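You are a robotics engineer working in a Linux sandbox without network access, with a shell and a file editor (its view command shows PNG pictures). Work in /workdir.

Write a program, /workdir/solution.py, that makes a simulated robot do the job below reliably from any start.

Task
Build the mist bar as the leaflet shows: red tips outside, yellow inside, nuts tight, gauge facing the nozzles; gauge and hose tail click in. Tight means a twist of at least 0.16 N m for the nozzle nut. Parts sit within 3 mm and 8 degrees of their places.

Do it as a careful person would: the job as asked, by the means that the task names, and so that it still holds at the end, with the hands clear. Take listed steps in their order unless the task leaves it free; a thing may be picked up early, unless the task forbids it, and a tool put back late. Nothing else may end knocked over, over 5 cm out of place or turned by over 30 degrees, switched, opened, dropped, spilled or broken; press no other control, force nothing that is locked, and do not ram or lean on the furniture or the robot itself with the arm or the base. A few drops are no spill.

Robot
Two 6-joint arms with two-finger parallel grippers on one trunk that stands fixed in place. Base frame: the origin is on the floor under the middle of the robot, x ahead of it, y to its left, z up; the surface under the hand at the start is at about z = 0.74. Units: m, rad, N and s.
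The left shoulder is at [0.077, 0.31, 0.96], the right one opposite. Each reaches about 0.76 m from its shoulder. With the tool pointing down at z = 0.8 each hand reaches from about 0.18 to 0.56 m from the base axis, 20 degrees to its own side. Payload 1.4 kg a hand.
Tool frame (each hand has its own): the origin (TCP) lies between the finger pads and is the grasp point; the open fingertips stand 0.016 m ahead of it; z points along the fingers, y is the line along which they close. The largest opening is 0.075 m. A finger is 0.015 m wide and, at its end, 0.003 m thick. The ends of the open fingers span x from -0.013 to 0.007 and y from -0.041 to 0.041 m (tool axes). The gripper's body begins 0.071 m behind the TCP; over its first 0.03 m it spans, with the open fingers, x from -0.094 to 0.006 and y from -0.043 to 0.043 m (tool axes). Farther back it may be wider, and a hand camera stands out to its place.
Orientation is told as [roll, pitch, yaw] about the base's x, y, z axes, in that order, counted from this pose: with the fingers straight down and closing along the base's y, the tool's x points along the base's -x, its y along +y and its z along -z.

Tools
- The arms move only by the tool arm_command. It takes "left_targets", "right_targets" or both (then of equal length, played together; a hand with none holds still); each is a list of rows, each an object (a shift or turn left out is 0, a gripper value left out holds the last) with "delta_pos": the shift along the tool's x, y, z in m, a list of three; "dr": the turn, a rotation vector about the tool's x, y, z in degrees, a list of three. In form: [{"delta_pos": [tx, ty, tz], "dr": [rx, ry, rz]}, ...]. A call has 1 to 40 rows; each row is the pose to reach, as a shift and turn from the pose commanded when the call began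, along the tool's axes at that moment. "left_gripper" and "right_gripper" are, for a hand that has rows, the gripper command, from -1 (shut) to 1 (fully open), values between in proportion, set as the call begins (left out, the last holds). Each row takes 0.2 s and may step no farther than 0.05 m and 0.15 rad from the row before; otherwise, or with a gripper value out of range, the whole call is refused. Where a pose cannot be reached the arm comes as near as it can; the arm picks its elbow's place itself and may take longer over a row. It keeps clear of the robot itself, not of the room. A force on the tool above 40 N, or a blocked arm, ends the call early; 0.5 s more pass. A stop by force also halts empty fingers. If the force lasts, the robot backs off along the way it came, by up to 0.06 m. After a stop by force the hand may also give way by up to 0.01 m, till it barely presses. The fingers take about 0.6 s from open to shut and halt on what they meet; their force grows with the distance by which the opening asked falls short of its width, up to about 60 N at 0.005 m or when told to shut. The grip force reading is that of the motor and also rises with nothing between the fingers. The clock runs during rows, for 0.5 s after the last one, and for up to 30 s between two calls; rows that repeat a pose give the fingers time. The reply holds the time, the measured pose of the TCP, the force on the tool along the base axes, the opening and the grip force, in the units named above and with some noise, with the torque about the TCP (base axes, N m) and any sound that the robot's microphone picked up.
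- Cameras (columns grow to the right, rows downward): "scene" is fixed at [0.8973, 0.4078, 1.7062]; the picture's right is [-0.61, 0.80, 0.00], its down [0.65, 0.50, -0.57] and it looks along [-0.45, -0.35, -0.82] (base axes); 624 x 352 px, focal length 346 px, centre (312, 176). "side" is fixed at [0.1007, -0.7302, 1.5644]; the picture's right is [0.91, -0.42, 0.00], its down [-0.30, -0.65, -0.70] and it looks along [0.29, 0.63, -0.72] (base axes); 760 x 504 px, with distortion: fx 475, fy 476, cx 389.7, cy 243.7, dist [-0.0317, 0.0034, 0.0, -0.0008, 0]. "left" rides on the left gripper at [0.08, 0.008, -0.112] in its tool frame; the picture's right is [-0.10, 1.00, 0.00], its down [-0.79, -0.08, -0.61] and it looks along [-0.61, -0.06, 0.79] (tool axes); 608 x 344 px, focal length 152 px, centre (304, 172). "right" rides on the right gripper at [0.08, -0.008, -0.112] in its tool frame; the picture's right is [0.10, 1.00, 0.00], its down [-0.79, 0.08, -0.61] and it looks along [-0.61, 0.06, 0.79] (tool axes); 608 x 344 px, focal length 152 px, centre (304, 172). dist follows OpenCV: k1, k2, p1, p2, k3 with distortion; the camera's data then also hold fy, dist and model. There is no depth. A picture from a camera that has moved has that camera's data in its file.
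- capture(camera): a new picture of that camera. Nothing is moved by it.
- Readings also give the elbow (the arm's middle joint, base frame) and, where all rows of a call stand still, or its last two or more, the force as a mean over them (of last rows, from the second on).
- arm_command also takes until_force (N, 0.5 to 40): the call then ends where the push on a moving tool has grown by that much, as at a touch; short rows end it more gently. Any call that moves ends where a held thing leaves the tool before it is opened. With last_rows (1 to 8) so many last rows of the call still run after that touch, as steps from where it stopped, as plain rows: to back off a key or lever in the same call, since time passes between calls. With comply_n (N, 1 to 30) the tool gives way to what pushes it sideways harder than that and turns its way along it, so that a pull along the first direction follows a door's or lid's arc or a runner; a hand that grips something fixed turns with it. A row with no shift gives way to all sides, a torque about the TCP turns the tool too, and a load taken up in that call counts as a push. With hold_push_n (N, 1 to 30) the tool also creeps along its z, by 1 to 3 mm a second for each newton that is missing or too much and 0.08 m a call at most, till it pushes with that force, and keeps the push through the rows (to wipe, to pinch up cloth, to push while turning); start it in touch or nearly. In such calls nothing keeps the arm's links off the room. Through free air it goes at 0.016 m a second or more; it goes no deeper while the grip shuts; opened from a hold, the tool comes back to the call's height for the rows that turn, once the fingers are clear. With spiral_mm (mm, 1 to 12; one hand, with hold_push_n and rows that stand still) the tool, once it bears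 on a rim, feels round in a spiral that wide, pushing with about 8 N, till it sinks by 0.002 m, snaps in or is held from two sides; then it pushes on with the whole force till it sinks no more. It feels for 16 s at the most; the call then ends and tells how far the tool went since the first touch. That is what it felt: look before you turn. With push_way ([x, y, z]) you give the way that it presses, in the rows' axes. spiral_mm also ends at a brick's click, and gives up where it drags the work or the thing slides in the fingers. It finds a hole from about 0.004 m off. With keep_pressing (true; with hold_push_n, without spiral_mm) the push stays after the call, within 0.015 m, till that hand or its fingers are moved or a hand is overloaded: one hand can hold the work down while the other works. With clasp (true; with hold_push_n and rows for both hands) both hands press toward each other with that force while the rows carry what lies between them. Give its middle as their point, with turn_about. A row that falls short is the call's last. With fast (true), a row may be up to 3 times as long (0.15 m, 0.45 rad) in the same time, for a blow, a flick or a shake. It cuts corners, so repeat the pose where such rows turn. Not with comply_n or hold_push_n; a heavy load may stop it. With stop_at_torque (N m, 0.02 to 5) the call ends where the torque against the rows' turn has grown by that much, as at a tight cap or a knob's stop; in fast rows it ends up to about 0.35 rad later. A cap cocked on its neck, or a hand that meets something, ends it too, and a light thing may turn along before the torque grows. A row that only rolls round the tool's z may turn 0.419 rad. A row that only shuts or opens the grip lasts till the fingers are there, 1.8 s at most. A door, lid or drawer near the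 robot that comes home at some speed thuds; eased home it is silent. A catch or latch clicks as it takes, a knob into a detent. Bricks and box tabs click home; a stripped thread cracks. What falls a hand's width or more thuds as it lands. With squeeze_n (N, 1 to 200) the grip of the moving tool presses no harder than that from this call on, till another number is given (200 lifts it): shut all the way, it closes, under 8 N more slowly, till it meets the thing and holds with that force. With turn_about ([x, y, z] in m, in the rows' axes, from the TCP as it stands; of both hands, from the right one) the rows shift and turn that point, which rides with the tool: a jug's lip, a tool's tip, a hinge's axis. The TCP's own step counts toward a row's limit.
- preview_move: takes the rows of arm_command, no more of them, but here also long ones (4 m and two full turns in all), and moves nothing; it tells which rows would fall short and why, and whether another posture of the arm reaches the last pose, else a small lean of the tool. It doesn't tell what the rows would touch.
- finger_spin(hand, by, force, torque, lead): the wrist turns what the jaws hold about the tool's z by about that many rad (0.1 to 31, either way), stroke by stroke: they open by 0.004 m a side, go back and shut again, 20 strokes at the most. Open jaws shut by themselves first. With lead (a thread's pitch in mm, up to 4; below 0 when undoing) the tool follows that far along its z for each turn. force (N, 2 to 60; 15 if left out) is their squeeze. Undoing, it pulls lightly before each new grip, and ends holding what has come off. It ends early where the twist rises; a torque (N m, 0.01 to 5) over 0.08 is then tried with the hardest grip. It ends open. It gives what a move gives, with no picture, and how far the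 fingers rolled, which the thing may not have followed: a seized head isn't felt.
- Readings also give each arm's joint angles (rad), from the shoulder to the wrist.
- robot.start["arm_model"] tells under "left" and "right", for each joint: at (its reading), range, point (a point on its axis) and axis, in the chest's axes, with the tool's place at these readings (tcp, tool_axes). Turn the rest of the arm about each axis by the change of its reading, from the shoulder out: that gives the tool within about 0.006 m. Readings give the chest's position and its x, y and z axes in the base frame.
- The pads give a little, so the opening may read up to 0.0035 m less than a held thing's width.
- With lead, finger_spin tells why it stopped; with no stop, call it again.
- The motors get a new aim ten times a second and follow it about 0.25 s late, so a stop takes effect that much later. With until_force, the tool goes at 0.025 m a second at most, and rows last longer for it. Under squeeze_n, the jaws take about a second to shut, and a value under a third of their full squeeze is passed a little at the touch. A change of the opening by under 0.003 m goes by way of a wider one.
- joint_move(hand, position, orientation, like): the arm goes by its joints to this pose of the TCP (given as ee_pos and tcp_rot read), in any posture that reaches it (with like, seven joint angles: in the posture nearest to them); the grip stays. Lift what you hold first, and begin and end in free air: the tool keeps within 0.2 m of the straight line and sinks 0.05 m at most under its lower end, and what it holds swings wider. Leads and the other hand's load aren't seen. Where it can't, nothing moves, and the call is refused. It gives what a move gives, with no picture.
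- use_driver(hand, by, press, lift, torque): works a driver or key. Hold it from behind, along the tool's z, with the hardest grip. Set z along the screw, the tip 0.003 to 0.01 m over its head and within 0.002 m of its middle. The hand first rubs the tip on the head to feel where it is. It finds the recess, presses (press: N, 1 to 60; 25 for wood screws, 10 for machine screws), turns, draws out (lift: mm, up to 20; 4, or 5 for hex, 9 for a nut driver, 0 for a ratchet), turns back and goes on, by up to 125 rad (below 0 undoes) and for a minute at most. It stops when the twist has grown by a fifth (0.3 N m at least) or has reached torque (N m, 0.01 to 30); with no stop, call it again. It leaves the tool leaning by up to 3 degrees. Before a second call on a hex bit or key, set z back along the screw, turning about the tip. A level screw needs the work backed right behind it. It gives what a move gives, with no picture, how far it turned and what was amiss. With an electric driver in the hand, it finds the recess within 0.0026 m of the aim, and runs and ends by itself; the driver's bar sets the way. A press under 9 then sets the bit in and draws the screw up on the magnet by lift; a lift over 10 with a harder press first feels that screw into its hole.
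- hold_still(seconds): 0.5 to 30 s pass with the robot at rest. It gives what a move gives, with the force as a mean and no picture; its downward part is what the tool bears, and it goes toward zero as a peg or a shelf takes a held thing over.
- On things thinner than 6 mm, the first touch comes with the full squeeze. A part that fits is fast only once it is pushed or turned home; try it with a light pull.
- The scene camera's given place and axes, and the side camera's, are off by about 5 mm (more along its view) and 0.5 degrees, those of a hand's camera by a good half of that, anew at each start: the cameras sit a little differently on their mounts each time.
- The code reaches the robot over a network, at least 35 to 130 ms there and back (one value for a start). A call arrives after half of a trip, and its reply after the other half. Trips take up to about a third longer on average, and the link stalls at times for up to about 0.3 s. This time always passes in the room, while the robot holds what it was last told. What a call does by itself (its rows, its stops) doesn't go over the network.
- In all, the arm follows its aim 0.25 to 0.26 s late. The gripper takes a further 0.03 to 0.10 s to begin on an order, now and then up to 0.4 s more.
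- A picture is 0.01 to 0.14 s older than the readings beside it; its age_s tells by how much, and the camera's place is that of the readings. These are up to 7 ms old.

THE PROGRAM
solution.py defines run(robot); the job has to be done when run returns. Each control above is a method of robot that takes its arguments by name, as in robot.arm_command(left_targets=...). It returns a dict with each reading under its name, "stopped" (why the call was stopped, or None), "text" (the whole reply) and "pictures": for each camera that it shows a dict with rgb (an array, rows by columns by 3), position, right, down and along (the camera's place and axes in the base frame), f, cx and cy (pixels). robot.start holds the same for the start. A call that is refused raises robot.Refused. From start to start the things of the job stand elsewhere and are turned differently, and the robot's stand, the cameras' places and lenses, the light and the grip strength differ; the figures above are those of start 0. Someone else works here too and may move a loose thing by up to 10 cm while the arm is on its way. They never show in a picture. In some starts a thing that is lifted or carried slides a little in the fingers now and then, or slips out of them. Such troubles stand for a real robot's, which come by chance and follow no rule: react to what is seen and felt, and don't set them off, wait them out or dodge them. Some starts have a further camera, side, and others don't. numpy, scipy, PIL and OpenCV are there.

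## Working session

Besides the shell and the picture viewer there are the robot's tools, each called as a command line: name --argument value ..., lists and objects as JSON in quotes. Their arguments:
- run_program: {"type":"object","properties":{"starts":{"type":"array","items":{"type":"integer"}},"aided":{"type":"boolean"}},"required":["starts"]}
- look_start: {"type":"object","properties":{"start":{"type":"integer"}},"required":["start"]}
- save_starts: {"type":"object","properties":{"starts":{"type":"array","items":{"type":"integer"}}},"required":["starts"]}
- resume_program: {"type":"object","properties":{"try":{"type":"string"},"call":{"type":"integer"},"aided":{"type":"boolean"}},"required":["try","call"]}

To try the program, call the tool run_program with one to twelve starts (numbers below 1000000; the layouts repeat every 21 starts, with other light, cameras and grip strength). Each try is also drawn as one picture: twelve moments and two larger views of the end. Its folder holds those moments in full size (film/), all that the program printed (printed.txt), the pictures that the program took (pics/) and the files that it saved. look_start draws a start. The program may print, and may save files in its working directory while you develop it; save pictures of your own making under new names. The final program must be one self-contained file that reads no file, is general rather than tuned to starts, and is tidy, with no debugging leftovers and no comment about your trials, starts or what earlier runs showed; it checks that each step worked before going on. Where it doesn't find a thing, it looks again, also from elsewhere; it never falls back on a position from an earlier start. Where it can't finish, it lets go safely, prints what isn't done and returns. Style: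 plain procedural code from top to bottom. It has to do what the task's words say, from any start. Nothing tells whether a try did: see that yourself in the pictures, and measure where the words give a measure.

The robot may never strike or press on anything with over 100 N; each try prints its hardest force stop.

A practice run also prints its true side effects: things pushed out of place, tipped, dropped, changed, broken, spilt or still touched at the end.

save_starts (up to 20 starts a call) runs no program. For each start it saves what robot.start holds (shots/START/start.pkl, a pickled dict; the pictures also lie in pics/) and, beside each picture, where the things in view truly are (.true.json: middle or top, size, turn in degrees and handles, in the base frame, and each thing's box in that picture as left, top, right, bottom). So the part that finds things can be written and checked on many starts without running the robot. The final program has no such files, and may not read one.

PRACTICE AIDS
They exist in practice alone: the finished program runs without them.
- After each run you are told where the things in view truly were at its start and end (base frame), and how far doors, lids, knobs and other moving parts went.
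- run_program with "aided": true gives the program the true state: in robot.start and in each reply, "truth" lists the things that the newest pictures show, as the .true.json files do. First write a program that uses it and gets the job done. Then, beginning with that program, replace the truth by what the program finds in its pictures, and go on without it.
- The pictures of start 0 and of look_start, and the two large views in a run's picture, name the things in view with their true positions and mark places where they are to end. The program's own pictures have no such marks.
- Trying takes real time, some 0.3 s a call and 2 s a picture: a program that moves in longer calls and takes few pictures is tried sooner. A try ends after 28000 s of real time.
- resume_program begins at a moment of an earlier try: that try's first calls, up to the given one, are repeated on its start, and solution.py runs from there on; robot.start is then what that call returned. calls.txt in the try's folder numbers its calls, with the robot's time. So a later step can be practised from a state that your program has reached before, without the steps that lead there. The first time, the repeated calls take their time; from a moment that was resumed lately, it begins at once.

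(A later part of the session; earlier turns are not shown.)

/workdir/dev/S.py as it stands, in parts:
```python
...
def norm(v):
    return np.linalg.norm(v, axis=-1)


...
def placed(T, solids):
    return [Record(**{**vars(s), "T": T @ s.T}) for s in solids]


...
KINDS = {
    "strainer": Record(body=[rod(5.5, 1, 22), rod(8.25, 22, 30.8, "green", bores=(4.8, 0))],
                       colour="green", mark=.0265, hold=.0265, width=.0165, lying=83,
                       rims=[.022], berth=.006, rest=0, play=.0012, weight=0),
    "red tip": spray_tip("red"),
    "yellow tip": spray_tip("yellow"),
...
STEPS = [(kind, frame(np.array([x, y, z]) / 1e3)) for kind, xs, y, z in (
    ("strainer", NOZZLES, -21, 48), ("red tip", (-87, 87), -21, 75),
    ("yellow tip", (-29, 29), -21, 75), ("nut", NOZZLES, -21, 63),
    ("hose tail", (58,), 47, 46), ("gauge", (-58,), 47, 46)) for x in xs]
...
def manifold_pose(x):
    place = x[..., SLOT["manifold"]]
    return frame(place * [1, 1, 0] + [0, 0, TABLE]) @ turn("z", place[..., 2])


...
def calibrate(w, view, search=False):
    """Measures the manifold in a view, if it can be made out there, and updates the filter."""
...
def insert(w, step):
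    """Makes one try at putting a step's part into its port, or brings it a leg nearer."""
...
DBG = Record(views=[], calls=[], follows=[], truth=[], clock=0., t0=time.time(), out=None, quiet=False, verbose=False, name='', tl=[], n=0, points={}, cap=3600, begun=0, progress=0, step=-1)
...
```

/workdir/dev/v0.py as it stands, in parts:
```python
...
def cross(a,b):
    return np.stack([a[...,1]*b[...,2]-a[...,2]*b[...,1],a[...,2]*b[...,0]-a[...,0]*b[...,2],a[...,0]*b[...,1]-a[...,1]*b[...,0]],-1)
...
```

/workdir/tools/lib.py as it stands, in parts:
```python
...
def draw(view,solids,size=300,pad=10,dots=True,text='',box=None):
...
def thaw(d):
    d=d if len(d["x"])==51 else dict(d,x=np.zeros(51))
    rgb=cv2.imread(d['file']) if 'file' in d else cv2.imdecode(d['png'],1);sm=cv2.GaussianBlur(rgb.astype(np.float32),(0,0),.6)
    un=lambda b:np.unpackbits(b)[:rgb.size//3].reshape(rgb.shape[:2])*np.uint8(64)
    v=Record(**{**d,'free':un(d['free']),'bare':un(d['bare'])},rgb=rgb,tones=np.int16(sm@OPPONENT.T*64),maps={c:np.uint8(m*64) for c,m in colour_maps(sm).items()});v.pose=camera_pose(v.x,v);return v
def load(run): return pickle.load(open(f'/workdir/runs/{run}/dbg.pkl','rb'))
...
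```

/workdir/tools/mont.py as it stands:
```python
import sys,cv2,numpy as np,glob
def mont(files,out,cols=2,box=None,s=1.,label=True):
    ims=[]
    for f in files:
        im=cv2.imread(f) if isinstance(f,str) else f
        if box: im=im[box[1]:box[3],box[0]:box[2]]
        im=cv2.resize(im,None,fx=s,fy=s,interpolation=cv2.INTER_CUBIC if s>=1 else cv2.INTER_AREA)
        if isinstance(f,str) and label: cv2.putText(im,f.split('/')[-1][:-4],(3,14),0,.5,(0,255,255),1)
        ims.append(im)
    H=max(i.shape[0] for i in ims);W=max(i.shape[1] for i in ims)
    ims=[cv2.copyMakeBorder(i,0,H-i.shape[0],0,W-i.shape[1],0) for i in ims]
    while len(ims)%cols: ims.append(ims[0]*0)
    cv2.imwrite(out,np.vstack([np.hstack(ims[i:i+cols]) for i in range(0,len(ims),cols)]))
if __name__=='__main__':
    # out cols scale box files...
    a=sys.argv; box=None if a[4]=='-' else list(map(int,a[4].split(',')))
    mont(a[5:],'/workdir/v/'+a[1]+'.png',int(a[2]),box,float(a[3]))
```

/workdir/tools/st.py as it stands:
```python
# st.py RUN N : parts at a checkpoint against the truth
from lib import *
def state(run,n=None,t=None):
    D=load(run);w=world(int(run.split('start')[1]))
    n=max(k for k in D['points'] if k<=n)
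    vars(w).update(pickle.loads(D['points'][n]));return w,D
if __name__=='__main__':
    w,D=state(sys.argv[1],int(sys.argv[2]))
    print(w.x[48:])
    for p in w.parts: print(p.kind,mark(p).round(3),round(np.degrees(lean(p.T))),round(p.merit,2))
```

```bash
cd /workdir; W=170 tools/g 028_start58 1010 1190 "." "nudge|push" | head -70; cat > tools/seat.py <<'EOF'
import re,sys,glob,numpy as np
np.set_printoptions(precision=2,suppress=True,linewidth=170)
R={}
M={'strainer':26.5,'red':9,'yellow':9,'nut':11,'hose':23,'gauge':18}
for f in sum([glob.glob('/workdir/runs/%s_start*/out.txt'%r) for r in sys.argv[1:]],[]):
    kind=None;prev=-99
    for l in open(f):
        if ' STEP ' in l: kind=l.split()[3]
        m=re.search(r'(\d+) +seated\? (\S+) (\S+) \[(.*?)\] TRUE \[(.*?)\] tilt (\d+)',l)
        if m:
            o=np.array(m[4].split(),float);t=np.array(m[5].split(),float)
            mk=o[:3]+np.cross(o[3:]/1e3,[0,0,M[kind]])
            good=np.abs(t[2])<2 and int(m[6])<5 and np.hypot(*t[:2])<4
            row=[float(m[2])+float(m[3]),np.hypot(*o[:2]),np.hypot(*mk[:2]),o[2],np.linalg.norm(o[3:])]
            if good: R.setdefault(kind,[]).append(row)
            else: print('BAD',f.split('/')[3],m[1],kind,np.array(row),t,m[6])
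for k,v in R.items(): print(k,len(v));print(np.percentile(v,[0,5,50,95,100],axis=0).T)
EOF
python tools/seat.py 024 028
```

```text
1010 locate yellow tip 1.15 0.51 0.71 35 err [-0.5 -0.1 -3.3] tilt 0 yaw -35.0
1010 route yellow tip right tilt 20 cost 0.3 0.3 slant 0.0 
1015 refine yellow tip 0.51 0.63 [-0.4 -0.8 2.]
1015 refine yellow tip 0.38 0.63 [-0. -0.1 -0.2]
1015 take 0 [-1.2 0.1 -18.3] err [-1. -0.6 -1.7] tilt 0 yaw -35.0
1018 refine yellow tip 0.36 0.63 [0.1 1.4 -0.5]
1018 take 1 [0.2 2.4 0.2] err [-0.6 0.3 -2.2] tilt 0 yaw -35.0
1023 refine yellow tip 0.31 0.53 [-0. 0.4 -0.]
1023 take 2 [0.3 1.2 1.8] err [-0.5 0.4 -2.2] tilt 0 yaw -35.0
1024 refine yellow tip 0.28 0.52 [-0.1 0.3 0.3]
1024 take 3 [-0. 0.7 1.3] err [-0.6 0.3 -1.9] tilt 0 yaw -35.0
1028 gap 0.0115 0.011 [0.3 0.1 17.6]
1030 held 0.27 0.35 0.33 [-3.3 0.1 0.1 -0.6] [-6.5 -0.1 -0.4 211.4] 0.0096 err [-3.4 -0.1 0.1] tilt 2 yaw -39.0
1030 bring cost 0.1
1036 held 0.22 0.40 0.33 [-1.3 -0. -0. -0.4] [-1.1 0.1 1.7 -530.8] 0.0096 SLID err [-6.1 -2.2 0.6] tilt 36 yaw -16.0
1036 dip aim [0.3 0.1 7.] foot [9.5 2.9 13.8] TRUE [1.5 -5.6 12.] tilt 36 yaw -16.0
1036 bring cost 0.8
1044 held 0.56 0.59 0.79 [0.8 0.2 0. -2.] [1.1 0.3 -0.1 -53.4] 0.0096 err [1. -0.4 0.3] tilt 66 yaw -140.0
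1044 dip aim [0.3 0.1 7.] foot [-0.2 1.6 10.7] TRUE [1.4 0.4 11.] tilt 66 yaw -140.0
1050 held 0.58 0.61 0.84 [0.6 0. 0. -2.3] [1. 0.1 -0.1 -58.1] 0.0096 err [-0.7 0.4 -0.8] tilt 66 yaw -141.0
1050 foot 0 [0.2 0.1 2.1] in 0.34 TRUE [-0.6 -0.6 2.] tilt 66 yaw -141.0
1051 held 0.62 0.63 0.80 [0.7 0. -0. -1.3] [1. 0.2 -0.1 -40.6] 0.0096 err [0.3 0.4 2.3] tilt 66 yaw -141.0
1051 dip aim [2. 0.8 7.] foot [-1.7 -0.4 8.9] TRUE [-0.6 1.4 8.] tilt 66 yaw -141.0
1058 held 0.52 0.60 0.83 [0.5 -0. -0. -2.2] [1. -0. -0.1 -57.] 0.0096 err [-0.5 -0.1 -0.4] tilt 66 yaw -141.0
1058 foot 1 [-0.2 0.5 2.] in 0.35 TRUE [0.4 -0.6 2.] tilt 66 yaw -141.0
1060 held 0.58 0.61 0.79 [0.6 0.2 -0. -1.7] [1. 0.1 -0.2 -49.2] 0.0096 err [-0.6 0.5 1.4] tilt 66 yaw -141.0
1060 dip aim [2.2 0.9 7.] foot [0.5 0.6 11.1] TRUE [0.5 -1.6 11.] tilt 66 yaw -141.0
1066 held 0.56 0.61 0.82 [0.7 0. 0. -2.2] [1.2 0.1 0. -59.5] 0.0096 err [-0.3 0.4 -0.4] tilt 67 yaw -142.0
1066 foot 2 [0.1 1. 2.2] in 0.30 TRUE [0.4 -0.6 2.] tilt 67 yaw -142.0
1067 held 0.60 0.68 0.80 [0.9 -0.1 0.1 -2.2] [1.4 0. 0.2 -62.2] 0.0096 err [0.2 0.3 1.4] tilt 67 yaw -142.0
1067 dip aim [1.6 0.6 7.] foot [-1.6 0.7 7.3] TRUE [0.4 1.4 7.] tilt 67 yaw -142.0
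1075 held 0.62 0.63 0.85 [0.9 0.2 0.1 -2.5] [1.3 0.1 0.1 -57.5] 0.0093 err [-0.5 0.9 -1.] tilt 67 yaw -142.0
1075 foot 3 [1.2 1.6 2.8] in 0.13 TRUE [0.4 -1.6 3.] tilt 67 yaw -142.0
1076 held 0.55 0.57 0.81 [0.7 0.1 0. -2.2] [1. 0.2 -0.2 -52.5] 0.0093 err [-0.2 0.4 1.8] tilt 67 yaw -142.0
1076 dip aim [1.5 0.4 7.] foot [0.9 0.7 10.6] TRUE [0.4 -1.6 10.] tilt 67 yaw -142.0
1082 held 0.48 0.57 0.84 [0.4 -0. -0. -1.8] [0.8 -0. -0.2 -60.3] 0.0093 err [-0.4 0. -0.5] tilt 67 yaw -143.0
1082 foot 4 [-0.5 -0.2 1.7] in 0.23 TRUE [-0.6 -0.6 2.] tilt 67 yaw -143.0
1084 held 0.51 0.58 0.83 [0.5 0.2 -0.1 -1.6] [1. 0. -0.2 -46.] 0.0093 err [-0. 0.3 1.6] tilt 67 yaw -143.0
1084 dip aim [2.9 1.6 7.] foot [0. -0.3 9.3] TRUE [-0.6 -0.6 9.] tilt 67 yaw -143.0
1094 held 0.53 0.57 0.83 [0.6 0. 0. -2.3] [1.8 -0. 0.5 271.4] 0.0093 err [-0. 0.5 0.2] tilt 68 yaw -143.0
1094 foot 5 [0.9 2.4 3.7] in 0.05 TRUE [1.4 -1.5 3.] tilt 68 yaw -143.0
1095 held 0.62 0.62 0.80 [0.6 0.2 -0. -1.7] [0.9 0.2 -0.4 -48.9] 0.0093 err [0.4 0.7 2.2] tilt 68 yaw -143.0
1095 dip aim [2.7 1.5 7.] foot [1.4 2.4 9.9] TRUE [1.4 -1.5 9.] tilt 68 yaw -143.0
1101 held 0.57 0.63 0.84 [0.4 0. -0. -1.3] [0.7 0.1 -0.3 -40.4] 0.0093 err [-0.3 0.3 -0.1] tilt 68 yaw -143.0
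1101 foot 6 [0.7 1.1 3.1] in 0.05 TRUE [0.4 -1.5 3.] tilt 68 yaw -143.0
1102 held 0.57 0.58 0.82 [0.5 0.2 -0.1 -1.7] [0.9 0.2 -0.4 -54.2] 0.0093 err [0.3 0.7 2.5] tilt 68 yaw -143.0
1102 dip aim [1.8 -1.1 7.] foot [1.4 1.1 10.3] TRUE [0.4 -1.5 9.] tilt 68 yaw -143.0
1110 held 0.57 0.60 0.83 [0.5 0. -0. -1.7] [0.9 0.1 -0.3 -56.1] 0.0093 err [-0.3 0.1 -0.2] tilt 67 yaw -143.0
1110 foot 7 [-0.3 -0.9 2.1] in 0.05 TRUE [-1.6 -0.6 2.] tilt 67 yaw -143.0
1111 held 0.53 0.59 0.83 [0.7 0.2 -0. -1.8] [1.2 0.2 -0.2 -52.3] 0.0093 err [0.4 0.1 2.5] tilt 67 yaw -143.0
1111 dip aim [1.5 0.1 7.] foot [-0.9 -1.1 8.1] TRUE [-1.6 0.4 7.] tilt 67 yaw -143.0
1120 held 0.55 0.65 0.83 [0.7 -0. 0. -2.8] [1.4 -0. 0.1 -72.5] 0.0093 SLID err [0. 0.9 -0.1] tilt 67 yaw -143.0
1120 foot 8 [-0.3 -1.1 2.] in 0.04 TRUE [-1.6 -0.6 2.] tilt 67 yaw -143.0
1121 bring cost 0.7
1124 held 0.55 0.55 0.79 [0. 0.2 0. 0.6] [-0. 0.2 0. 7.5] 0.0093 err [-0.2 -0.3 1.3] tilt 71 yaw -143.0
1124 dip aim [2.4 1.6 7.] foot [1. 1.8 13.6] TRUE [1.4 -1.6 13.] tilt 71 yaw -143.0
1135 held 0.55 0.54 0.81 [0.1 0.2 0. 0.1] [0.1 0.1 0.2 3.7] 0.0093 err [-0.4 0.5 -0.4] tilt 71 yaw -144.0
1135 foot 9 [2.2 2.1 3.5] in 0.01 TRUE [1.5 -2.5 3.] tilt 71 yaw -144.0
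1137 held 0.58 0.62 0.78 [-0.1 -0.1 0. 0.6] [0.2 0. 0.2 -10.] 0.0093 err [-0.2 0.4 2.2] tilt 71 yaw -144.0
1137 dip aim [1.3 -0.6 7.] foot [0.4 1.5 9.3] TRUE [1.4 -0.5 8.] tilt 71 yaw -144.0
1149 held 0.66 0.65 0.82 [-0. 0. 0. 0.7] [-0.1 -0. 0.2 6.8] 0.0093 err [-1. 0.7 -0.9] tilt 71 yaw -144.0
1149 foot 10 [0.1 -0.5 2.4] in 0.03 TRUE [-0.6 -0.6 2.] tilt 71 yaw -144.0
1150 held 0.61 0.59 0.79 [-0. 0.1 0. 0.6] [0. 0. 0.1 -2.4] 0.0093 err [-0.2 0.7 1.3] tilt 71 yaw -144.0
1150 dip aim [1.8 -0.2 7.] foot [0.3 -0.6 11.5] TRUE [-0.6 -0.6 11.] tilt 71 yaw -144.0
1162 held 0.66 0.60 0.81 [-0.1 -0.1 0. 0.1] [-0. -0.1 0.3 -7.1] 0.0093 err [-0.6 0.7 -0.7] tilt 71 yaw -145.0
1162 foot 11 [0. -0.1 2.5] in 0.06 TRUE [-0.6 -0.6 2.] tilt 71 yaw -145.0
1165 bring cost 0.5
1177 held 0.53 0.57 0.76 [-0.9 -0.1 -0.1 -1.1] [-0.8 -0.3 -0.3 -87.5] 0.009 err [-1.3 -2.3 2.] tilt 70 yaw 32.0
1177 bring cost 0.3
1182 lower -3.0 1.7
strainer 80
[[ 1.46  1.5   1.65  1.75  1.8 ]
 [ 0.    0.14  0.66  1.4   1.64]
 [ 0.08  0.12  0.45  0.83  1.47]
 [-0.4  -0.    0.3   0.9   1.3 ]
 [ 1.89  6.8  22.29 45.62 63.68]]
red 41
[[  1.     1.12   1.31   1.47   1.49]
 [  0.14   0.28   0.91   1.84   2.97]
 [  0.01   0.23   1.     1.68   2.67]
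 [ -0.9   -0.6    0.1    0.7    2.1 ]
 [  9.2   15.66  42.1   92.81 146.39]]
yellow 39
[[  1.02   1.11   1.3    1.48   1.52]
 [  0.     0.31   0.71   1.84   2.58]
 [  0.16   0.27   0.76   1.62   1.71]
 [ -1.7   -0.82  -0.1    0.4    0.5 ]
 [  6.81  19.87  58.76 137.36 164.  ]]
nut 138
[[ 1.16  1.22  1.33  1.54  1.6 ]
 [ 0.    0.2   0.6   2.78  5.37]
 [ 0.04  0.09  0.35  2.91  5.62]
 [-1.   -0.3   0.3   1.42  2.6 ]
 [ 4.91  8.86 27.02 48.43 67.96]]
hose 14
[[ 1.3   1.33  1.47  1.57  1.59]
 [ 0.2   0.25  0.61  1.13  1.49]
 [ 0.21  0.21  0.29  0.86  1.51]
 [-0.5  -0.43  0.05  0.47  0.8 ]
 [ 8.35  9.41 18.68 45.09 46.96]]
gauge 20
[[ 1.4   1.41  1.49  1.55  1.57]
 [ 0.73  1.36  2.31  3.09  3.11]
 [ 1.06  1.07  1.75  2.47  2.57]
 [-0.4  -0.3   0.2   1.21  1.3 ]
 [28.04 30.41 46.1  78.14 80.83]]
```

```bash
cd /workdir; grep -B4 -A1 "NOT SEATED" runs/024_*/out.txt runs/028_*/out.txt | grep -v " cal " | sed 's/  */ /g; s/ man \[.*//; s/runs.//; s/.out.txt//' | cut -c1-150 | head -40; python - <<'EOF'
import re,glob,numpy as np
G={}
for f in glob.glob('/workdir/runs/02[48]_start*/out.txt'):
    last=None
    for l in open(f):
        if ' route ' in l: kind=l.split()[2]
        m=re.search(r'held .*\] (0\.\d+) ',l)
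        if m: last=float(m[1])
        m=re.search(r' foot \d+ .* in (\S+) TRUE',l)
        if m and float(m[1])>.85: G.setdefault(kind,[]).append((last,int(l.split()[2])))
        m=re.search(r'(\d+) +seated\? (\S+) (\S+) \[(.*?)\] TRUE',l)
        if m and kind=='nut' and np.hypot(*np.array(m[4].split(),float)[:2])>2.5: print(f[14:25],' '.join(l.split())[:150])
for k,v in G.items(): print(k,np.percentile(np.array(v)[:,0],[0,5,50,95,100]).round(4),np.bincount(np.array(v)[:,1].astype(int)))
EOF
```

```text
024_start21- 695 seated? 0.59 0.76 [ -0.2 -0.4 -0.3 -29.9 -2.5 -0.1] TRUE [ 0.7 0.1 -0. ] tilt 0 yaw -93.0
024_start21- 695 TIP MISSING 0.0
024_start21: 695 NOT SEATED
--
024_start24- 828 seated? 0.60 0.79 [-1. -0.5 0.4 -7.7 36.7 -0.3] TRUE [ 0.2 -1. -0. ] tilt 0 yaw 57.0
024_start24- 828 TIP MISSING 0.0
024_start24: 828 NOT SEATED
--
024_start27-1427 MOVING [-4.9 7.5 -6. -0. 0.5 -4.2]
024_start27-1428 seated? 0.62 0.81 [ 0.5 -0.1 0.4 10.1 -24. -0.1] TRUE [-0.7 -0.1 -0. ] tilt 0 yaw -120.0
024_start27-1428 TIP MISSING 0.0
024_start27:1428 NOT SEATED
024_start27-1431 MOVING [-1.4 6.9 -6.1 0.2 0.2 -4.6]
--
024_start32-1516 seated? 0.59 0.84 [ -0.3 -0.4 0. -21.9 20. -0.3] TRUE [ 0.1 -0.7 -0. ] tilt 0 yaw -144.0
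024_start32-1516 TIP MISSING 0.0
024_start32:1516 NOT SEATED
--
028_start58- 799 seated? 0.53 0.74 [ 0.6 1.8 -0.4 149.2 -59.1 -1. ] TRUE [ 0.4 0.5 -0. ] tilt 0 yaw -35.0
028_start58- 803 seated? 0.53 0.77 [ 0.7 1.7 -0.4 146.2 -74.3 -0.6] TRUE [ 0.4 0.4 -0. ] tilt 0 yaw -35.0
028_start58: 803 NOT SEATED
028_start54 1472 seated? 0.50 0.89 [ 2.6 0.4 -0.1 18.7 -0.3 -0.1] TRUE [ 0.1 -0.5 -0. ] tilt 0 yaw 155.0 man [0.589, -0.01] 7.0
028_start54 1768 seated? 0.47 0.84 [ -4.8 -2.4 2.6 8.4 -21.5 -0.2] TRUE [ 0.1 -0.2 -0. ] tilt 0 yaw 101.0 man [0.589, -0.01] 6.0
028_start54 1773 seated? 0.44 0.87 [ -1.7 -2. 1.6 40.3 -10.8 -0.1] TRUE [ 0.1 -0.2 -0. ] tilt 0 yaw 101.0 man [0.589, -0.01] 6.0
028_start54 1778 seated? 0.46 0.89 [-1.7 -2.2 1.2 -2.1 10.9 0. ] TRUE [ 0.1 -0.2 -0. ] tilt 0 yaw 101.0 man [0.589, -0.01] 6.0
028_start54 1797 seated? 0.51 0.88 [-3.6 -3.1 1.7 1.5 43.1 0.1] TRUE [ 0.1 -0.2 -0. ] tilt 0 yaw 101.0 man [0.589, -0.01] 6.0
028_start54 1801 seated? 0.46 0.88 [-3. -2. 1.5 1. 25.2 0.1] TRUE [ 0.2 -0.1 -0. ] tilt 0 yaw 101.0 man [0.589, -0.01] 6.0
028_start54 1805 seated? 0.50 0.89 [-2.4 -1.4 1.4 27.3 5.3 0.2] TRUE [ 0.2 -0.1 -0. ] tilt 0 yaw 101.0 man [0.589, -0.01] 6.0
028_start54 1824 seated? 0.45 0.88 [-3.4 -3.3 1.8 1.9 23. -0. ] TRUE [ 0.2 -0.1 -0. ] tilt 0 yaw 101.0 man [0.589, -0.01] 6.0
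028_start54 1828 seated? 0.42 0.87 [ -2.9 -2.3 1.5 -11.7 21.5 -0. ] TRUE [ 0.2 -0.1 -0. ] tilt 0 yaw 101.0 man [0.589, -0.01] 6.0
028_start54 1832 seated? 0.47 0.89 [-2.6 -1.7 1.4 12.4 18.2 0.3] TRUE [ 0.2 -0. -0. ] tilt 0 yaw 101.0 man [0.589, -0.01] 6.0
strainer [0.0152 0.0155 0.0157 0.016  0.016 ] [76  4]
red [0.0101 0.0103 0.0104 0.0106 0.0106] [37  2]
yellow [0.0103 0.0104 0.0105 0.0106 0.0106] [33  1  2]
nut [0.0269 0.0269 0.0274 0.0281 0.0281] [64  0  2]
hose [0.0222 0.0223 0.0224 0.0227 0.0227] [6 5 2 1]
gauge [0.0215 0.0215 0.049  0.0491 0.0492] [6 1 5 0 1 0 0 0 0 0 1]
```

```bash
cd /workdir; sed -n 75,200p src/d_calib.py; cat src/c_see.py
```

```text
        T, d = frame([middle.real, middle.imag, TABLE]) @ turn("z", yaw), np.zeros(6)
        prior = np.linalg.inv(spread(.1, .1, .02, .06, .06, .3))
        for _ in range(4):
            near = inv(view.pose) @ T @ shift(d + 1e-6 * np.eye(7, 6))
            e = ((pixels(view, apply_all(near, places)) - seen) * trust[:, None]).reshape(7, -1)
            J = (e[:6] - e[6]).T * 1e6
            d -= np.linalg.solve(J.T @ J + prior, J.T @ e[6] + prior @ d)
        if all(np.abs(T @ shift(d) - other).max() > .1 for other in poses):
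            poses.append(T @ shift(d))
    return poses[:3]


def true_colours(view, solids, others=()):
    """Along rays that meet coloured solids, how well the view shows the colour that is due."""
    points = np.vstack([(corners([s]) + s.T[:3, 3]) / 2 for s in solids if s.colour])
    points, eye = points[in_sight(view, points)], view.pose[:3, 3]
    first = entry([*solids, *others], eye, points - eye).argmin(0)
    due = np.array([s.colour or "" for s in solids] + [""] * len(others))[first]
    uv = pixels(view, apply(inv(view.pose), points))
    return np.concatenate([sample(shown, uv[due == colour]) for colour, shown in view.maps.items()])


def expectation(w, x, view):
    """The manifold's pose in a view, its Jacobian in the filter's state, and its covariance."""
    states = x + 1e-6 * np.eye(len(x) + 1, len(x))
    seen = inv(camera_pose(states, view)) @ manifold_pose(states)
    H = unshift(inv(seen[-1]) @ seen[:-1]).T * 1e6
    shake = H[:, SLOT[view.camera]][:, -6:] * SHAKE
    return seen[-1], H, H @ w.P @ H.T + shake @ shake.T


def calibrate(w, view, search=False):
    """Measures the manifold in a view, if it can be made out there, and updates the filter."""
    view.pose, view.manifold, view.clarity, best = camera_pose(w.x, view), None, 0, Record(score=0)
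    state, place, believed = w.x.copy(), SLOT["manifold"], manifold_pose(w.x)
    w.P[place, place] += spread(.0003, .0003, .001)
    doubt, (places, colours) = expectation(w, state, view)[2], landmarks(w)
    tries = [(believed, doubt, 3), (believed, doubt + spread(.005, .005, 0, 0, 0, .05), 5)]
    if search:
        tries += [(T, spread([.01] * 3, [.05] * 3), 3) for T in spot_manifold(view, places, colours)]
    for T, prior, width in tries:
        if in_sight(view, apply(T, places)).sum() < 3:
            continue
        found = fit([view], MANIFOLD, T, prior, (width, .6 * width, 1.2, .7), placed(T, fitted_solids(w)))
        shown = true_colours(view, placed(found.T, MANIFOLD + fitted_solids(w)))
        step = unshift(inv(believed) @ found.T)
        moved, impossible = (step @ np.linalg.solve(doubt + 3 * found.doubt + slack, step) > 60
                             for slack in (0, spread(9, 9, .001, .002, .002, .15)))
        log("     try", "%.2f" % found.score, found.count, "%.2f" % (shown.sum() / (len(shown) + 20)), (step * 1e3).round(1), moved, impossible) if DBG.verbose else 0  #D
        if (found.score > max(.38 if moved else .3, best.score + .025) and not impossible
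                and shown.sum() > .33 * (len(shown) + 20)):
            best, found.moved = found, moved
    if not best.score:
        log("   cal", view.camera, "none")  #D
        return
    step = unshift(inv(believed) @ best.T)  #D
    log("   cal", view.camera, "%.2f" % best.score, best.count, (step * 1e3).round(1), "MOVED" * int(best.moved), "chi %.0f" % (step @ np.linalg.solve(doubt, step)))  #D
    if best.moved:
        state[place] = *best.T[:2, 3], np.arctan2(best.T[1, 0], best.T[0, 0])
        w.P[place], w.P[:, place] = 0, 0
        w.P[place, place] = spread(PLACE_DOUBT)
    w.x, seen = state, inv(view.pose) @ best.T
    for _ in range(3):
        expected, H, doubt = expectation(w, w.x, view)
        gain = w.P @ H.T @ np.linalg.inv(doubt + 3 * best.doubt)
        w.x = state + gain @ (unshift(inv(expected) @ seen) + H @ (w.x - state))
    w.P -= gain @ H @ w.P
    w.P = (w.P + w.P.T) / 2
    view.pose = camera_pose(w.x, view)
    view.manifold, view.on_manifold = view.pose @ seen, inv(seen)
    view.clarity = best.score * in_sight(view, apply(view.manifold, places)).mean()


def calibrate_fingers(w, views):
    """Tells the filter where a hand camera sees its own fingertips, in the mean of its views."""
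    view, hand, steps = views[0], views[0].camera, np.arange(-200, 200) / 10
    states = w.x + 1e-6 * np.eye(len(w.x) + 1, len(w.x))
    from_tool = inv(view.mount @ shift(states[:, SLOT[hand]][:, -6:]))
    due = pixels(view, apply_all(from_tool, FINGERTIP[:1]))[:, 0]
    light = sample(np.mean([v.tones[..., 0] for v in views], 0, np.float32),
                   due[-1] + np.stack(np.meshgrid(steps, steps), -1), cv2.INTER_CUBIC)
    shape = np.ones_like(light)
    for side in (-1, 1):
        uv = pixels(view, apply(from_tool[-1], (FINGERTIP + [0, w.arm[hand].gap / 2, 0]) * [1, side, 1]))
        cv2.fillConvexPoly(shape, cv2.convexHull(np.round((uv - due[-1]) * 10 + 200).astype(np.int32)), 0)
    _, score, _, corner = cv2.minMaxLoc(cv2.matchTemplate(
        light, cv2.GaussianBlur(shape, (0, 0), 8)[160:270, 90:310], cv2.TM_CCOEFF_NORMED))
    log("   fingers", hand, round(score, 2), np.array(corner) / 10 - [9, 16])  #D
    if score > .75:
        H = (due[:-1] - due[-1]).T * 1e6
        gain = w.P @ H.T @ np.linalg.inv(H @ w.P @ H.T + spread(.1, .1))
        w.x = w.x + gain @ (np.array(corner) / 10 - [9, 16])
        w.P -= gain @ H @ w.P


def fitted_solids(w):
    """The parts that are in their ports, in the manifold's frame."""
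    return [s for kind, seat in w.fitted.values() for s in placed(seat, KINDS[kind].body)]


# ---------------------------------------------------------------- pictures

OPPONENT = np.array([[.33, .33, .33], [1.5, -1.5, 0], [.75, .75, -1.5]], np.float32)


def ramp(x, zero, one):
    return np.clip((x - zero) / (one - zero), 0, 1)


def colour_maps(rgb):
    """How well each pixel agrees with each colour, from 0 to 1."""
    log = np.log(rgb + 8)
    a, b = log[..., 0] - log[..., 1], log[..., 1] - log[..., 2]
    wood = (a + b > .33) & (np.abs(a - .23) < .14) & (np.abs(b - .3) < .14)
    if wood.mean() > .05:                           # the table top gives the white balance
        a, b = a - np.median(a[wood]) + .23, b - np.median(b[wood]) + .3
    light = rgb.max(-1)
    around = cv2.medianBlur(cv2.resize(light, None, fx=.25, fy=.25).astype(np.uint8), 21)
    shade = light / (cv2.resize(around, light.shape[::-1]) + np.float32(5))
    return {"green": ramp(a, -.12, -.38) * ramp(b, 0, .12),
            "red": ramp(a, .5, .85) * ramp(b - a, .1, -.2),
            "yellow": ramp(b, .55, .85) * ramp(a, -.15, 0) * ramp(b - a, .05, .25),
            "blue": ramp(b, -.15, -.4) * ramp(a, .05, -.1),
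            "black": ramp(shade, .62, .42) * ramp(np.abs(a) + np.abs(b), .65, .4),
            "wood": ramp(a + b, .32, .42) * ramp(a, .5, .4) * ramp(b, .6, .5)}


def develop(camera, picture):
    """A view: a camera's data, and its picture's tones, colour maps and usable pixels in 64ths."""
    K = np.array([[picture["f"], 0, picture["cx"] - .5],
                  [0, picture.get("fy", picture["f"]), picture["cy"] - .5], [0, 0, 1]])
    rgb = np.ascontiguousarray(picture["rgb"])
    if picture.get("dist") is not None:
        rgb = cv2.undistort(rgb, K, np.array(picture["dist"], float))
    smooth = cv2.GaussianBlur(rgb.astype(np.float32), (0, 0), .6)
    U, _, V = np.linalg.svd(np.array([picture[k] for k in ("right", "down", "along")]).T)
    return Record(camera=camera, K=K, told=frame(picture["position"], U @ V),
                  rgb=rgb,  #D
                  tones=np.int16(smooth @ OPPONENT.T * 64), free=np.full(rgb.shape[:2], 64, np.uint8),
                  maps={colour: np.uint8(m * 64) for colour, m in colour_maps(smooth).items()})


def pixels(view, points):
    """Pixel positions of points that are given in the camera's frame."""
    return points @ view.K[:2].T / np.maximum(points[..., 2:], 1e-3)


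def rays(view, uv):
    return np.concatenate([uv, np.ones_like(uv[..., :1])], -1) @ (
        view.pose[:3, :3] @ np.linalg.inv(view.K)).T


def sample(image, uv, method=cv2.INTER_LINEAR):
    if not uv.size:
        return np.zeros(uv.shape[:-1] + image.shape[2:])
    flat = uv.reshape(len(uv), -1, 2).astype(np.float32)
    values = cv2.remap(image, flat, None, method, borderMode=cv2.BORDER_REPLICATE)
    return values.reshape(uv.shape[:-1] + image.shape[2:]) / np.float32(64)


def in_sight(view, points):
    """Which points, given in the world, fall on usable pixels."""
    seen = apply(inv(view.pose), points)
    uv = pixels(view, seen)
    inside = (uv > 2).all(-1) & (uv < np.array(view.free.shape[::-1]) - 3).all(-1)
    return inside & (seen[..., 2] > .015) & (sample(view.free, uv) > .5)


def within(view, mask):
    """The same view with other usable pixels."""
    return Record(**{**vars(view), "free": mask})


def blot(view, mask, points):
    """Clears the outline of points, given in the camera's frame, from a mask."""
    ahead, behind = points[points[:, 2] > .02], points[points[:, 2] <= .02]
    cuts = [a + (b - a) * (a[2] - .02) / (a[2] - b[2]) for a in ahead for b in behind]
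    if len(ahead):
        uv = np.round(pixels(view, np.vstack([ahead] + cuts))).astype(np.int32)
        cv2.fillConvexPoly(mask, cv2.convexHull(uv), 0)


def evenly(count):
    n = max(1, round(count))
    return (np.arange(n) + .5) / n * 2 - 1


@functools.cache
def solid_edges(half, bores, step):
    """Samples of a solid's edges: place, direction, and the normals of the two faces there."""
    rows, axes = [], np.eye(3)
    if bores is None:
        for i, sj, sk in itertools.product(range(3), (-1, 1), (-1, 1)):
            u, v = sj * axes[i - 1], sk * axes[i - 2]
            rows += [((u + v + s * axes[i]) * half, axes[i], u, v) for s in evenly(1.4 * half[i] / step)]
    for end, bore in zip((axes[2], -axes[2]), bores or ()):
        for radius in (half[0], bore / 1e3) if bore else half[:1]:
            for a in evenly(max(10, 2 * np.pi * radius / step)) * np.pi:
                out = np.array([np.cos(a), np.sin(a), 0])
                rows.append((radius * out + end * half, np.cross(end, out), end,
                             out if radius == half[0] else end))
    return np.array(rows)


def outline(view, solids, others):
    """Visible edge points of solids: places, pixels, outward normals and inner colours."""
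    eye, to_camera, rows = view.pose[:3, 3], inv(view.pose), []
    for solid in solids:
        middle, R, h = solid.T[:3, 3], solid.T[:3, :3], solid.half
        pixel = (middle - eye) @ view.pose[:3, 2] / view.K[0, 0]
        step = round(max(min(2 * pixel, .008), .0016, h.max() / 30), 3)
        edges, e = solid_edges(tuple(h), solid.bores, step), (eye - middle) @ R
        faces = (((e - edges[:, :1]) * edges[:, 2:]).sum(2) > 0).sum(1)
        p, d, rim = edges[faces > 0, 0], edges[faces > 0, 1], faces[faces > 0] == 1
        if solid.round:
            aside = np.arccos(h[0] / max(np.hypot(e[0], e[1]), h[0]))
            limbs = [(h[0] * np.cos(a), h[0] * np.sin(a), h[2] * s) for s in evenly(2 * h[2] / step)
                     for a in np.arctan2(e[1], e[0]) + np.array([-aside, aside])]
            p, d = np.vstack([p, limbs]), np.vstack([d, [(0, 0, 1)] * len(limbs)])
            rim = np.append(rim, [True] * len(limbs))
        rows.append((p @ R.T + middle, d @ R.T, p @ R.T, np.where(rim, solid.colour or "any", "")))
    p, d, out, colour = (np.concatenate(column) for column in zip(*rows))
    keep = in_sight(view, p) & (entry(solids + others, eye, p - eye) > 1).all(0)
    uv, ahead, outer = pixels(view, apply(to_camera, np.stack([p, p + 1e-4 * d, p + .01 * out])))
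    normal = (ahead - uv)[:, ::-1] * [1, -1]
    normal *= (np.sign(((outer - uv) * normal).sum(1) + 1e-15) / (norm(normal) + 1e-12))[:, None]
    return p[keep], uv[keep], normal[keep], colour[keep]


def edge_evidence(view, uv, normal, colour, reach):
    """Offsets and strengths of the picture's edges along each normal."""
    s = np.arange(-np.ceil(reach) - 1.5, np.ceil(reach) + 1.6, .5)
    line = uv[:, None] + s[:, None] * normal[:, None]
    tones = sample(view.tones, line, cv2.INTER_CUBIC)
    slope = norm(tones[:, 3:-1] - tones[:, 1:-3])
    a, b, c = slope[:, :-2], slope[:, 1:-1], slope[:, 2:]
    peak = (b > a) & (b >= c)
    strength = peak * b * b / (b * b + 64)
    for name in set(colour) & set(view.maps):
        inside = sample(view.maps[name], line[colour == name])
        strength[colour == name] *= np.clip(1.5 * inside[:, :-6], .15, 1)
    return s[3:-3] + peak * .25 * (a - c) / np.minimum(a - 2 * b + c, -1e-6), strength


def fit(views, body, T, doubt, widths, others=(), start=None):
    """Moves a body from the pose T, of covariance doubt, onto the edges in the views.

    widths are the matching tolerances in pixels, from coarse to fine.  A seventh unknown
    is how far blur swells the silhouette.  score tells what share of it found an edge."""
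    prior, stiffness = T, np.diag([0] * 6 + [8.])
    stiffness[:6, :6] = np.linalg.inv(doubt)
    T, d = T if start is None else start, np.zeros(7)
    for width in widths:
        rows = []
        for view in views:
            p, uv, normal, colour = outline(view, placed(T, body), list(others))
            if len(p):
                to_camera = inv(view.pose)
                c = apply(to_camera, p)
                g = np.c_[normal, -(normal * c[:, :2]).sum(1) / c[:, 2]] * view.K[0, 0] / c[:, 2:]
                g = g @ (to_camera @ T)[:3, :3]
                rows.append((np.c_[g, np.cross(apply(inv(T), p), g), colour != ""],
                             *edge_evidence(view, uv, normal, colour, 2.5 * width)))
        if not rows:
            return Record(T=prior, doubt=doubt, score=0, count=0)
        J, offset, strength = (np.concatenate(column) for column in zip(*rows))
        d[:6], pull = 0, stiffness[:, :6] @ unshift(inv(prior) @ T)
        for _ in range(6):
            match = strength * np.exp(-.5 * ((offset - (J @ d)[:, None]) / width) ** 2)
            total = match.sum(1)
            weight = 1 / (total + .25) / max(width, 1) ** 2
            left = np.linalg.inv(J.T * (weight * total) @ J + stiffness)
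            d = left @ (J.T @ (weight * (match * offset).sum(1)) - pull)
        T = T @ shift(d[:6])
    return Record(T=T, doubt=left[:6, :6], score=match.max(1).mean(), count=len(J))
```

```bash
cd /workdir; for f in runs/024_*/out.txt runs/028_*/out.txt; do awk '/STEP 13/{p=1} p' $f | grep -E "seated\?" | head -1| sed 's/  */ /g; s/ man \[.*\]//' ; done; for r in 028_start54 028_start42 028_start30; do echo $r; awk '/STEP 13/{p=1} p' runs/$r/out.txt | grep -E "route|gap| foot [0-9]" | sed 's/  */ /g; s/ man \[.*\]//' | cut -c1-130; done
```

```text
1913 seated? 0.65 0.84 [ 2.7 1.5 -0.3 -3.7 -44. -64.3] TRUE [ 0.3 -0.2 0.5] tilt 0 yaw -96.0 -93.0
1572 seated? 0.68 0.76 [ 0.3 3.1 -0.4 38.1 9.2 2.9] TRUE [-0.4 0.4 0.5] tilt 0 yaw -88.0 -87.0
1695 seated? 0.66 0.87 [ 2.2 1. 0.6 -12.4 -42.7 -67.5] TRUE [-0.4 0. 0.5] tilt 0 yaw -96.0 -95.0
1640 seated? 0.64 0.88 [ 2.2 1.6 -0.2 -19.5 -29. -40.3] TRUE [-0.1 -0.8 0.5] tilt 0 yaw -129.0 -127.0
1595 seated? 0.65 0.84 [-2.2 -0.2 0.6 -9.5 42.9 6.9] TRUE [0.4 0.5 0.5] tilt 0 yaw -91.0 -90.0
1573 seated? 0.65 0.88 [ 0.2 -0.7 -0. 29.8 -1.3 39. ] TRUE [0. 0.7 0.5] tilt 0 yaw 82.0 81.0
1995 seated? 0.70 0.85 [ 2.2 -0.8 1.2 -5.6 -30.3 -13.2] TRUE [ 0.1 -0.4 0.5] tilt 0 yaw 86.0 87.0
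1866 seated? 0.53 0.88 [ 2.6 0.2 0.2 -14. -40.6 20.8] TRUE [-0. 0.6 0.5] tilt 0 yaw -92.0 -93.0
1832 seated? 0.68 0.85 [ 3. -0.1 0.6 18.3 -46. -19.4] TRUE [0.5 0.1 0.5] tilt 0 yaw 86.0 87.0
1815 seated? 0.58 0.86 [ 1.4 0.8 1. 31.8 -20.1 22.1] TRUE [-0.8 0.3 0.5] tilt 0 yaw 161.0 161.0
1801 seated? 0.63 0.79 [ 2. 1.8 -0. 15.8 -33.5 -35.6] TRUE [ 0.7 -0.3 0.5] tilt 0 yaw -91.0 -90.0
1942 seated? 0.61 0.88 [ 2.3 0.4 1.3 25.9 -41.3 -50.2] TRUE [-0.7 -0.6 0.5] tilt 0 yaw -90.0 -89.0
1844 seated? 0.68 0.89 [-1.9 0.6 0.5 -0.8 41.4 37.1] TRUE [-0. -0.1 0.5] tilt 0 yaw -90.0 -90.0
1999 seated? 0.52 0.88 [-2.2 0.6 1. 3.9 32.8 20.6] TRUE [-0.2 -0.3 0.5] tilt 0 yaw 6.0 6.0
028_start54
1936 route gauge left tilt 64 cost 1.1 9.2 slant 0.0 VIA [0.424 0.07 0.74 ] 0
1951 route gauge left tilt 66 cost 2.5 4.9 slant 0.0 
1967 gap 0.022 0.0216 [-0.9 0.3 53.5]
1986 foot 0 [ 0.6 -0. 6.1] in 0.97 TRUE [-0.1 0.7 5.5] tilt 1 yaw 6.0 6.0
028_start42
1863 route gauge left tilt 56 cost 2.4 4.6 slant 0.0 
1883 route gauge left tilt 35 cost 0.3 0.6 slant 0.0 
1901 gap 0.0498 0.049 [ 0.6 -0. 57.6]
1919 foot 0 [-1.1 0. 13.6] in 0.01 TRUE [-0.8 -2.7 13.5] tilt 1 yaw -91.0 -89.0
1928 foot 1 [1.4 0.4 2.7] in 1.00 TRUE [-0.7 0.4 3.5] tilt 2 yaw -90.0 -89.0
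028_start30
1688 route gauge left tilt 44 cost 1.4 2.7 slant 0.0 
1709 route gauge left tilt 15 cost 0.0 7.5 slant 0.0 VIA [ 0.428 -0.01 0.748] 0
1734 gap 0.0495 0.049 [ 0.5 0.7 58.3]
1755 route gauge right tilt 20 cost 0.9 1.0 slant 0.0 
1776 route gauge right tilt 15 cost 0.2 0.2 slant 0.0 
1800 gap 0.0495 0.049 [ 0.4 -0. 57.1]
1819 foot 0 [-0.1 0.9 4.2] in 0.98 TRUE [1.4 0.1 3.5] tilt 1 yaw 86.0 87.0
```

```bash
cd /workdir; cat tools/lib.py | head -60; cat tools/fv.py
```

```text
import os; os.environ["OPENBLAS_NUM_THREADS"]="1"
import sys,json,glob,pickle,time; sys.path.insert(0,'/workdir/dev'); sys.path.insert(0,'/workdir/tools')
import S
from S import *
from mont import mont
np.set_printoptions(precision=4,suppress=True,linewidth=190)
NAMES={'nozzle strainer':'strainer','red spray tip':'red tip','yellow spray tip':'yellow tip','nozzle nut':'nut','hose tail':'hose tail','pressure gauge':'gauge'}
HALF={'strainer':.0155,'red tip':.009,'yellow tip':.009,'nut':.011,'hose tail':.028,'gauge':.0395}
def truth(s):
    T={}
    for f in glob.glob(f'/workdir/shots/{s}/pics/*.true.json'):
        for t in json.load(open(f))['things']: T[(t['name'],tuple(t['centre']))]=t
    return list(T.values())
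def start(s): return pickle.load(open(f'/workdir/shots/{s}/start.pkl','rb'))
def draw(view,solids,size=300,pad=10,dots=True,text='',box=None):
    uv=outline(within(view,getattr(view,"bare",view.free)),solids,[])[1];H,W=view.rgb.shape[:2]
    al=pixels(view,apply(inv(view.pose),corners(solids)))
    x0,y0,x1,y1=box or (*np.clip(al.min(0)-pad,0,[W-9,H-9]).astype(int),*np.clip(al.max(0)+pad,9,[W,H]).astype(int))
    s=min(size/(x1-x0),size/(y1-y0))
    im=cv2.resize(view.rgb[y0:y1,x0:x1,::-1],None,fx=s,fy=s,interpolation=cv2.INTER_CUBIC)
    for u in uv if dots else (): cv2.circle(im,tuple((((u-[x0,y0]+.5)*s-.5)*8).round().astype(int).tolist()),8,(255,0,255),-1,cv2.LINE_AA,3)
    cv2.putText(im,text,(3,13),0,.45,(0,255,255),1)
    return im
def thaw(d):
    d=d if len(d["x"])==51 else dict(d,x=np.zeros(51))
    rgb=cv2.imread(d['file']) if 'file' in d else cv2.imdecode(d['png'],1);sm=cv2.GaussianBlur(rgb.astype(np.float32),(0,0),.6)
    un=lambda b:np.unpackbits(b)[:rgb.size//3].reshape(rgb.shape[:2])*np.uint8(64)
    v=Record(**{**d,'free':un(d['free']),'bare':un(d['bare'])},rgb=rgb,tones=np.int16(sm@OPPONENT.T*64),maps={c:np.uint8(m*64) for c,m in colour_maps(sm).items()});v.pose=camera_pose(v.x,v);return v
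def load(run): return pickle.load(open(f'/workdir/runs/{run}/dbg.pkl','rb'))
def world(s=0):
    return begin(Record(start=start(s%21)))
def surveyed(run,n=18):
    D=load(run);w=world();V=[thaw(d) for d in D['views'][:n]];q=DBG.quiet;DBG.quiet=True
    for v in V: calibrate(w,v,True)
    for v in V: v.pose=camera_pose(w.x,v)
    DBG.quiet=q;T={(t['name'],tuple(t['centre'])):t for v in V for t in v.truth}.values()
    m=[t for t in T if 'manif' in t['name']][0]
    A=manifold_pose(w.x)@inv(frame([*m['centre'][:2],TABLE])@turn('z',np.radians(m['yaw'])))
    return w,V,[dict(t,c=apply(A,t['centre']),T=A@frame(t['centre'])@turn('z',np.radians(t['yaw']))) for t in T]
cv2.setNumThreads(1)
# fv.py RUN:index ... : crops round the pinch point, by view index or t<clock>
from lib import *
R=int(os.environ.get('R',42));size=int(os.environ.get('SIZE',300));ims=[];cache={}
for a in sys.argv[1:]:
    run,i=a.split(':');run=run.replace('/','_start');D=cache.setdefault(run,cache.get(run) or load(run));V=D['views']
    i=int(np.argmin([abs(v['clock']-float(i[1:])) for v in V])) if i[0]=='t' else int(i)
    d=V[i];v=thaw(d);T=tool_pose(v.x,v.camera,v.q);u=pixels(v,apply(inv(v.pose)@T,[0,0,PINCH])).astype(int)
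    box=(max(0,u[0]-R),max(0,u[1]-R),min(608,u[0]+R),min(344,u[1]+R))
    ims.append(draw(v,MANIFOLD[:1],size,dots=False,text='%s %d %d'%(run[-3:],i,d['clock']),box=box))
if os.path.exists('v/a.png'): os.remove('v/a.png')
mont(ims,'v/a.png',int(os.environ.get('COLS',4)))
```

```bash
cd /workdir; cat > /tmp/r.py <<'EOF'
import sys; sys.path.insert(0,'/workdir/tools')
from st import *
DBG.quiet=True
ims=[]
for run in ['028_start42','028_start30','028_start45','028_start26']:
    D=load(run);w,_=state(run,10**6)
    for d in D['views'][-2:]:
        v=thaw(d);w.x=v.x.copy();w.P=v.P.astype(float);calibrate(w,v,True)
        T=(v.manifold if v.manifold is not None else manifold_pose(w.x))@STEPS[13][1]
        sol=placed(T,KINDS['gauge'].body)
        ims+=[draw(v,sol,330,6,text=run[-2:])]
mont(ims,'v/a.png',4)
EOF
python /tmp/r.py
```

```text
(no output)
```

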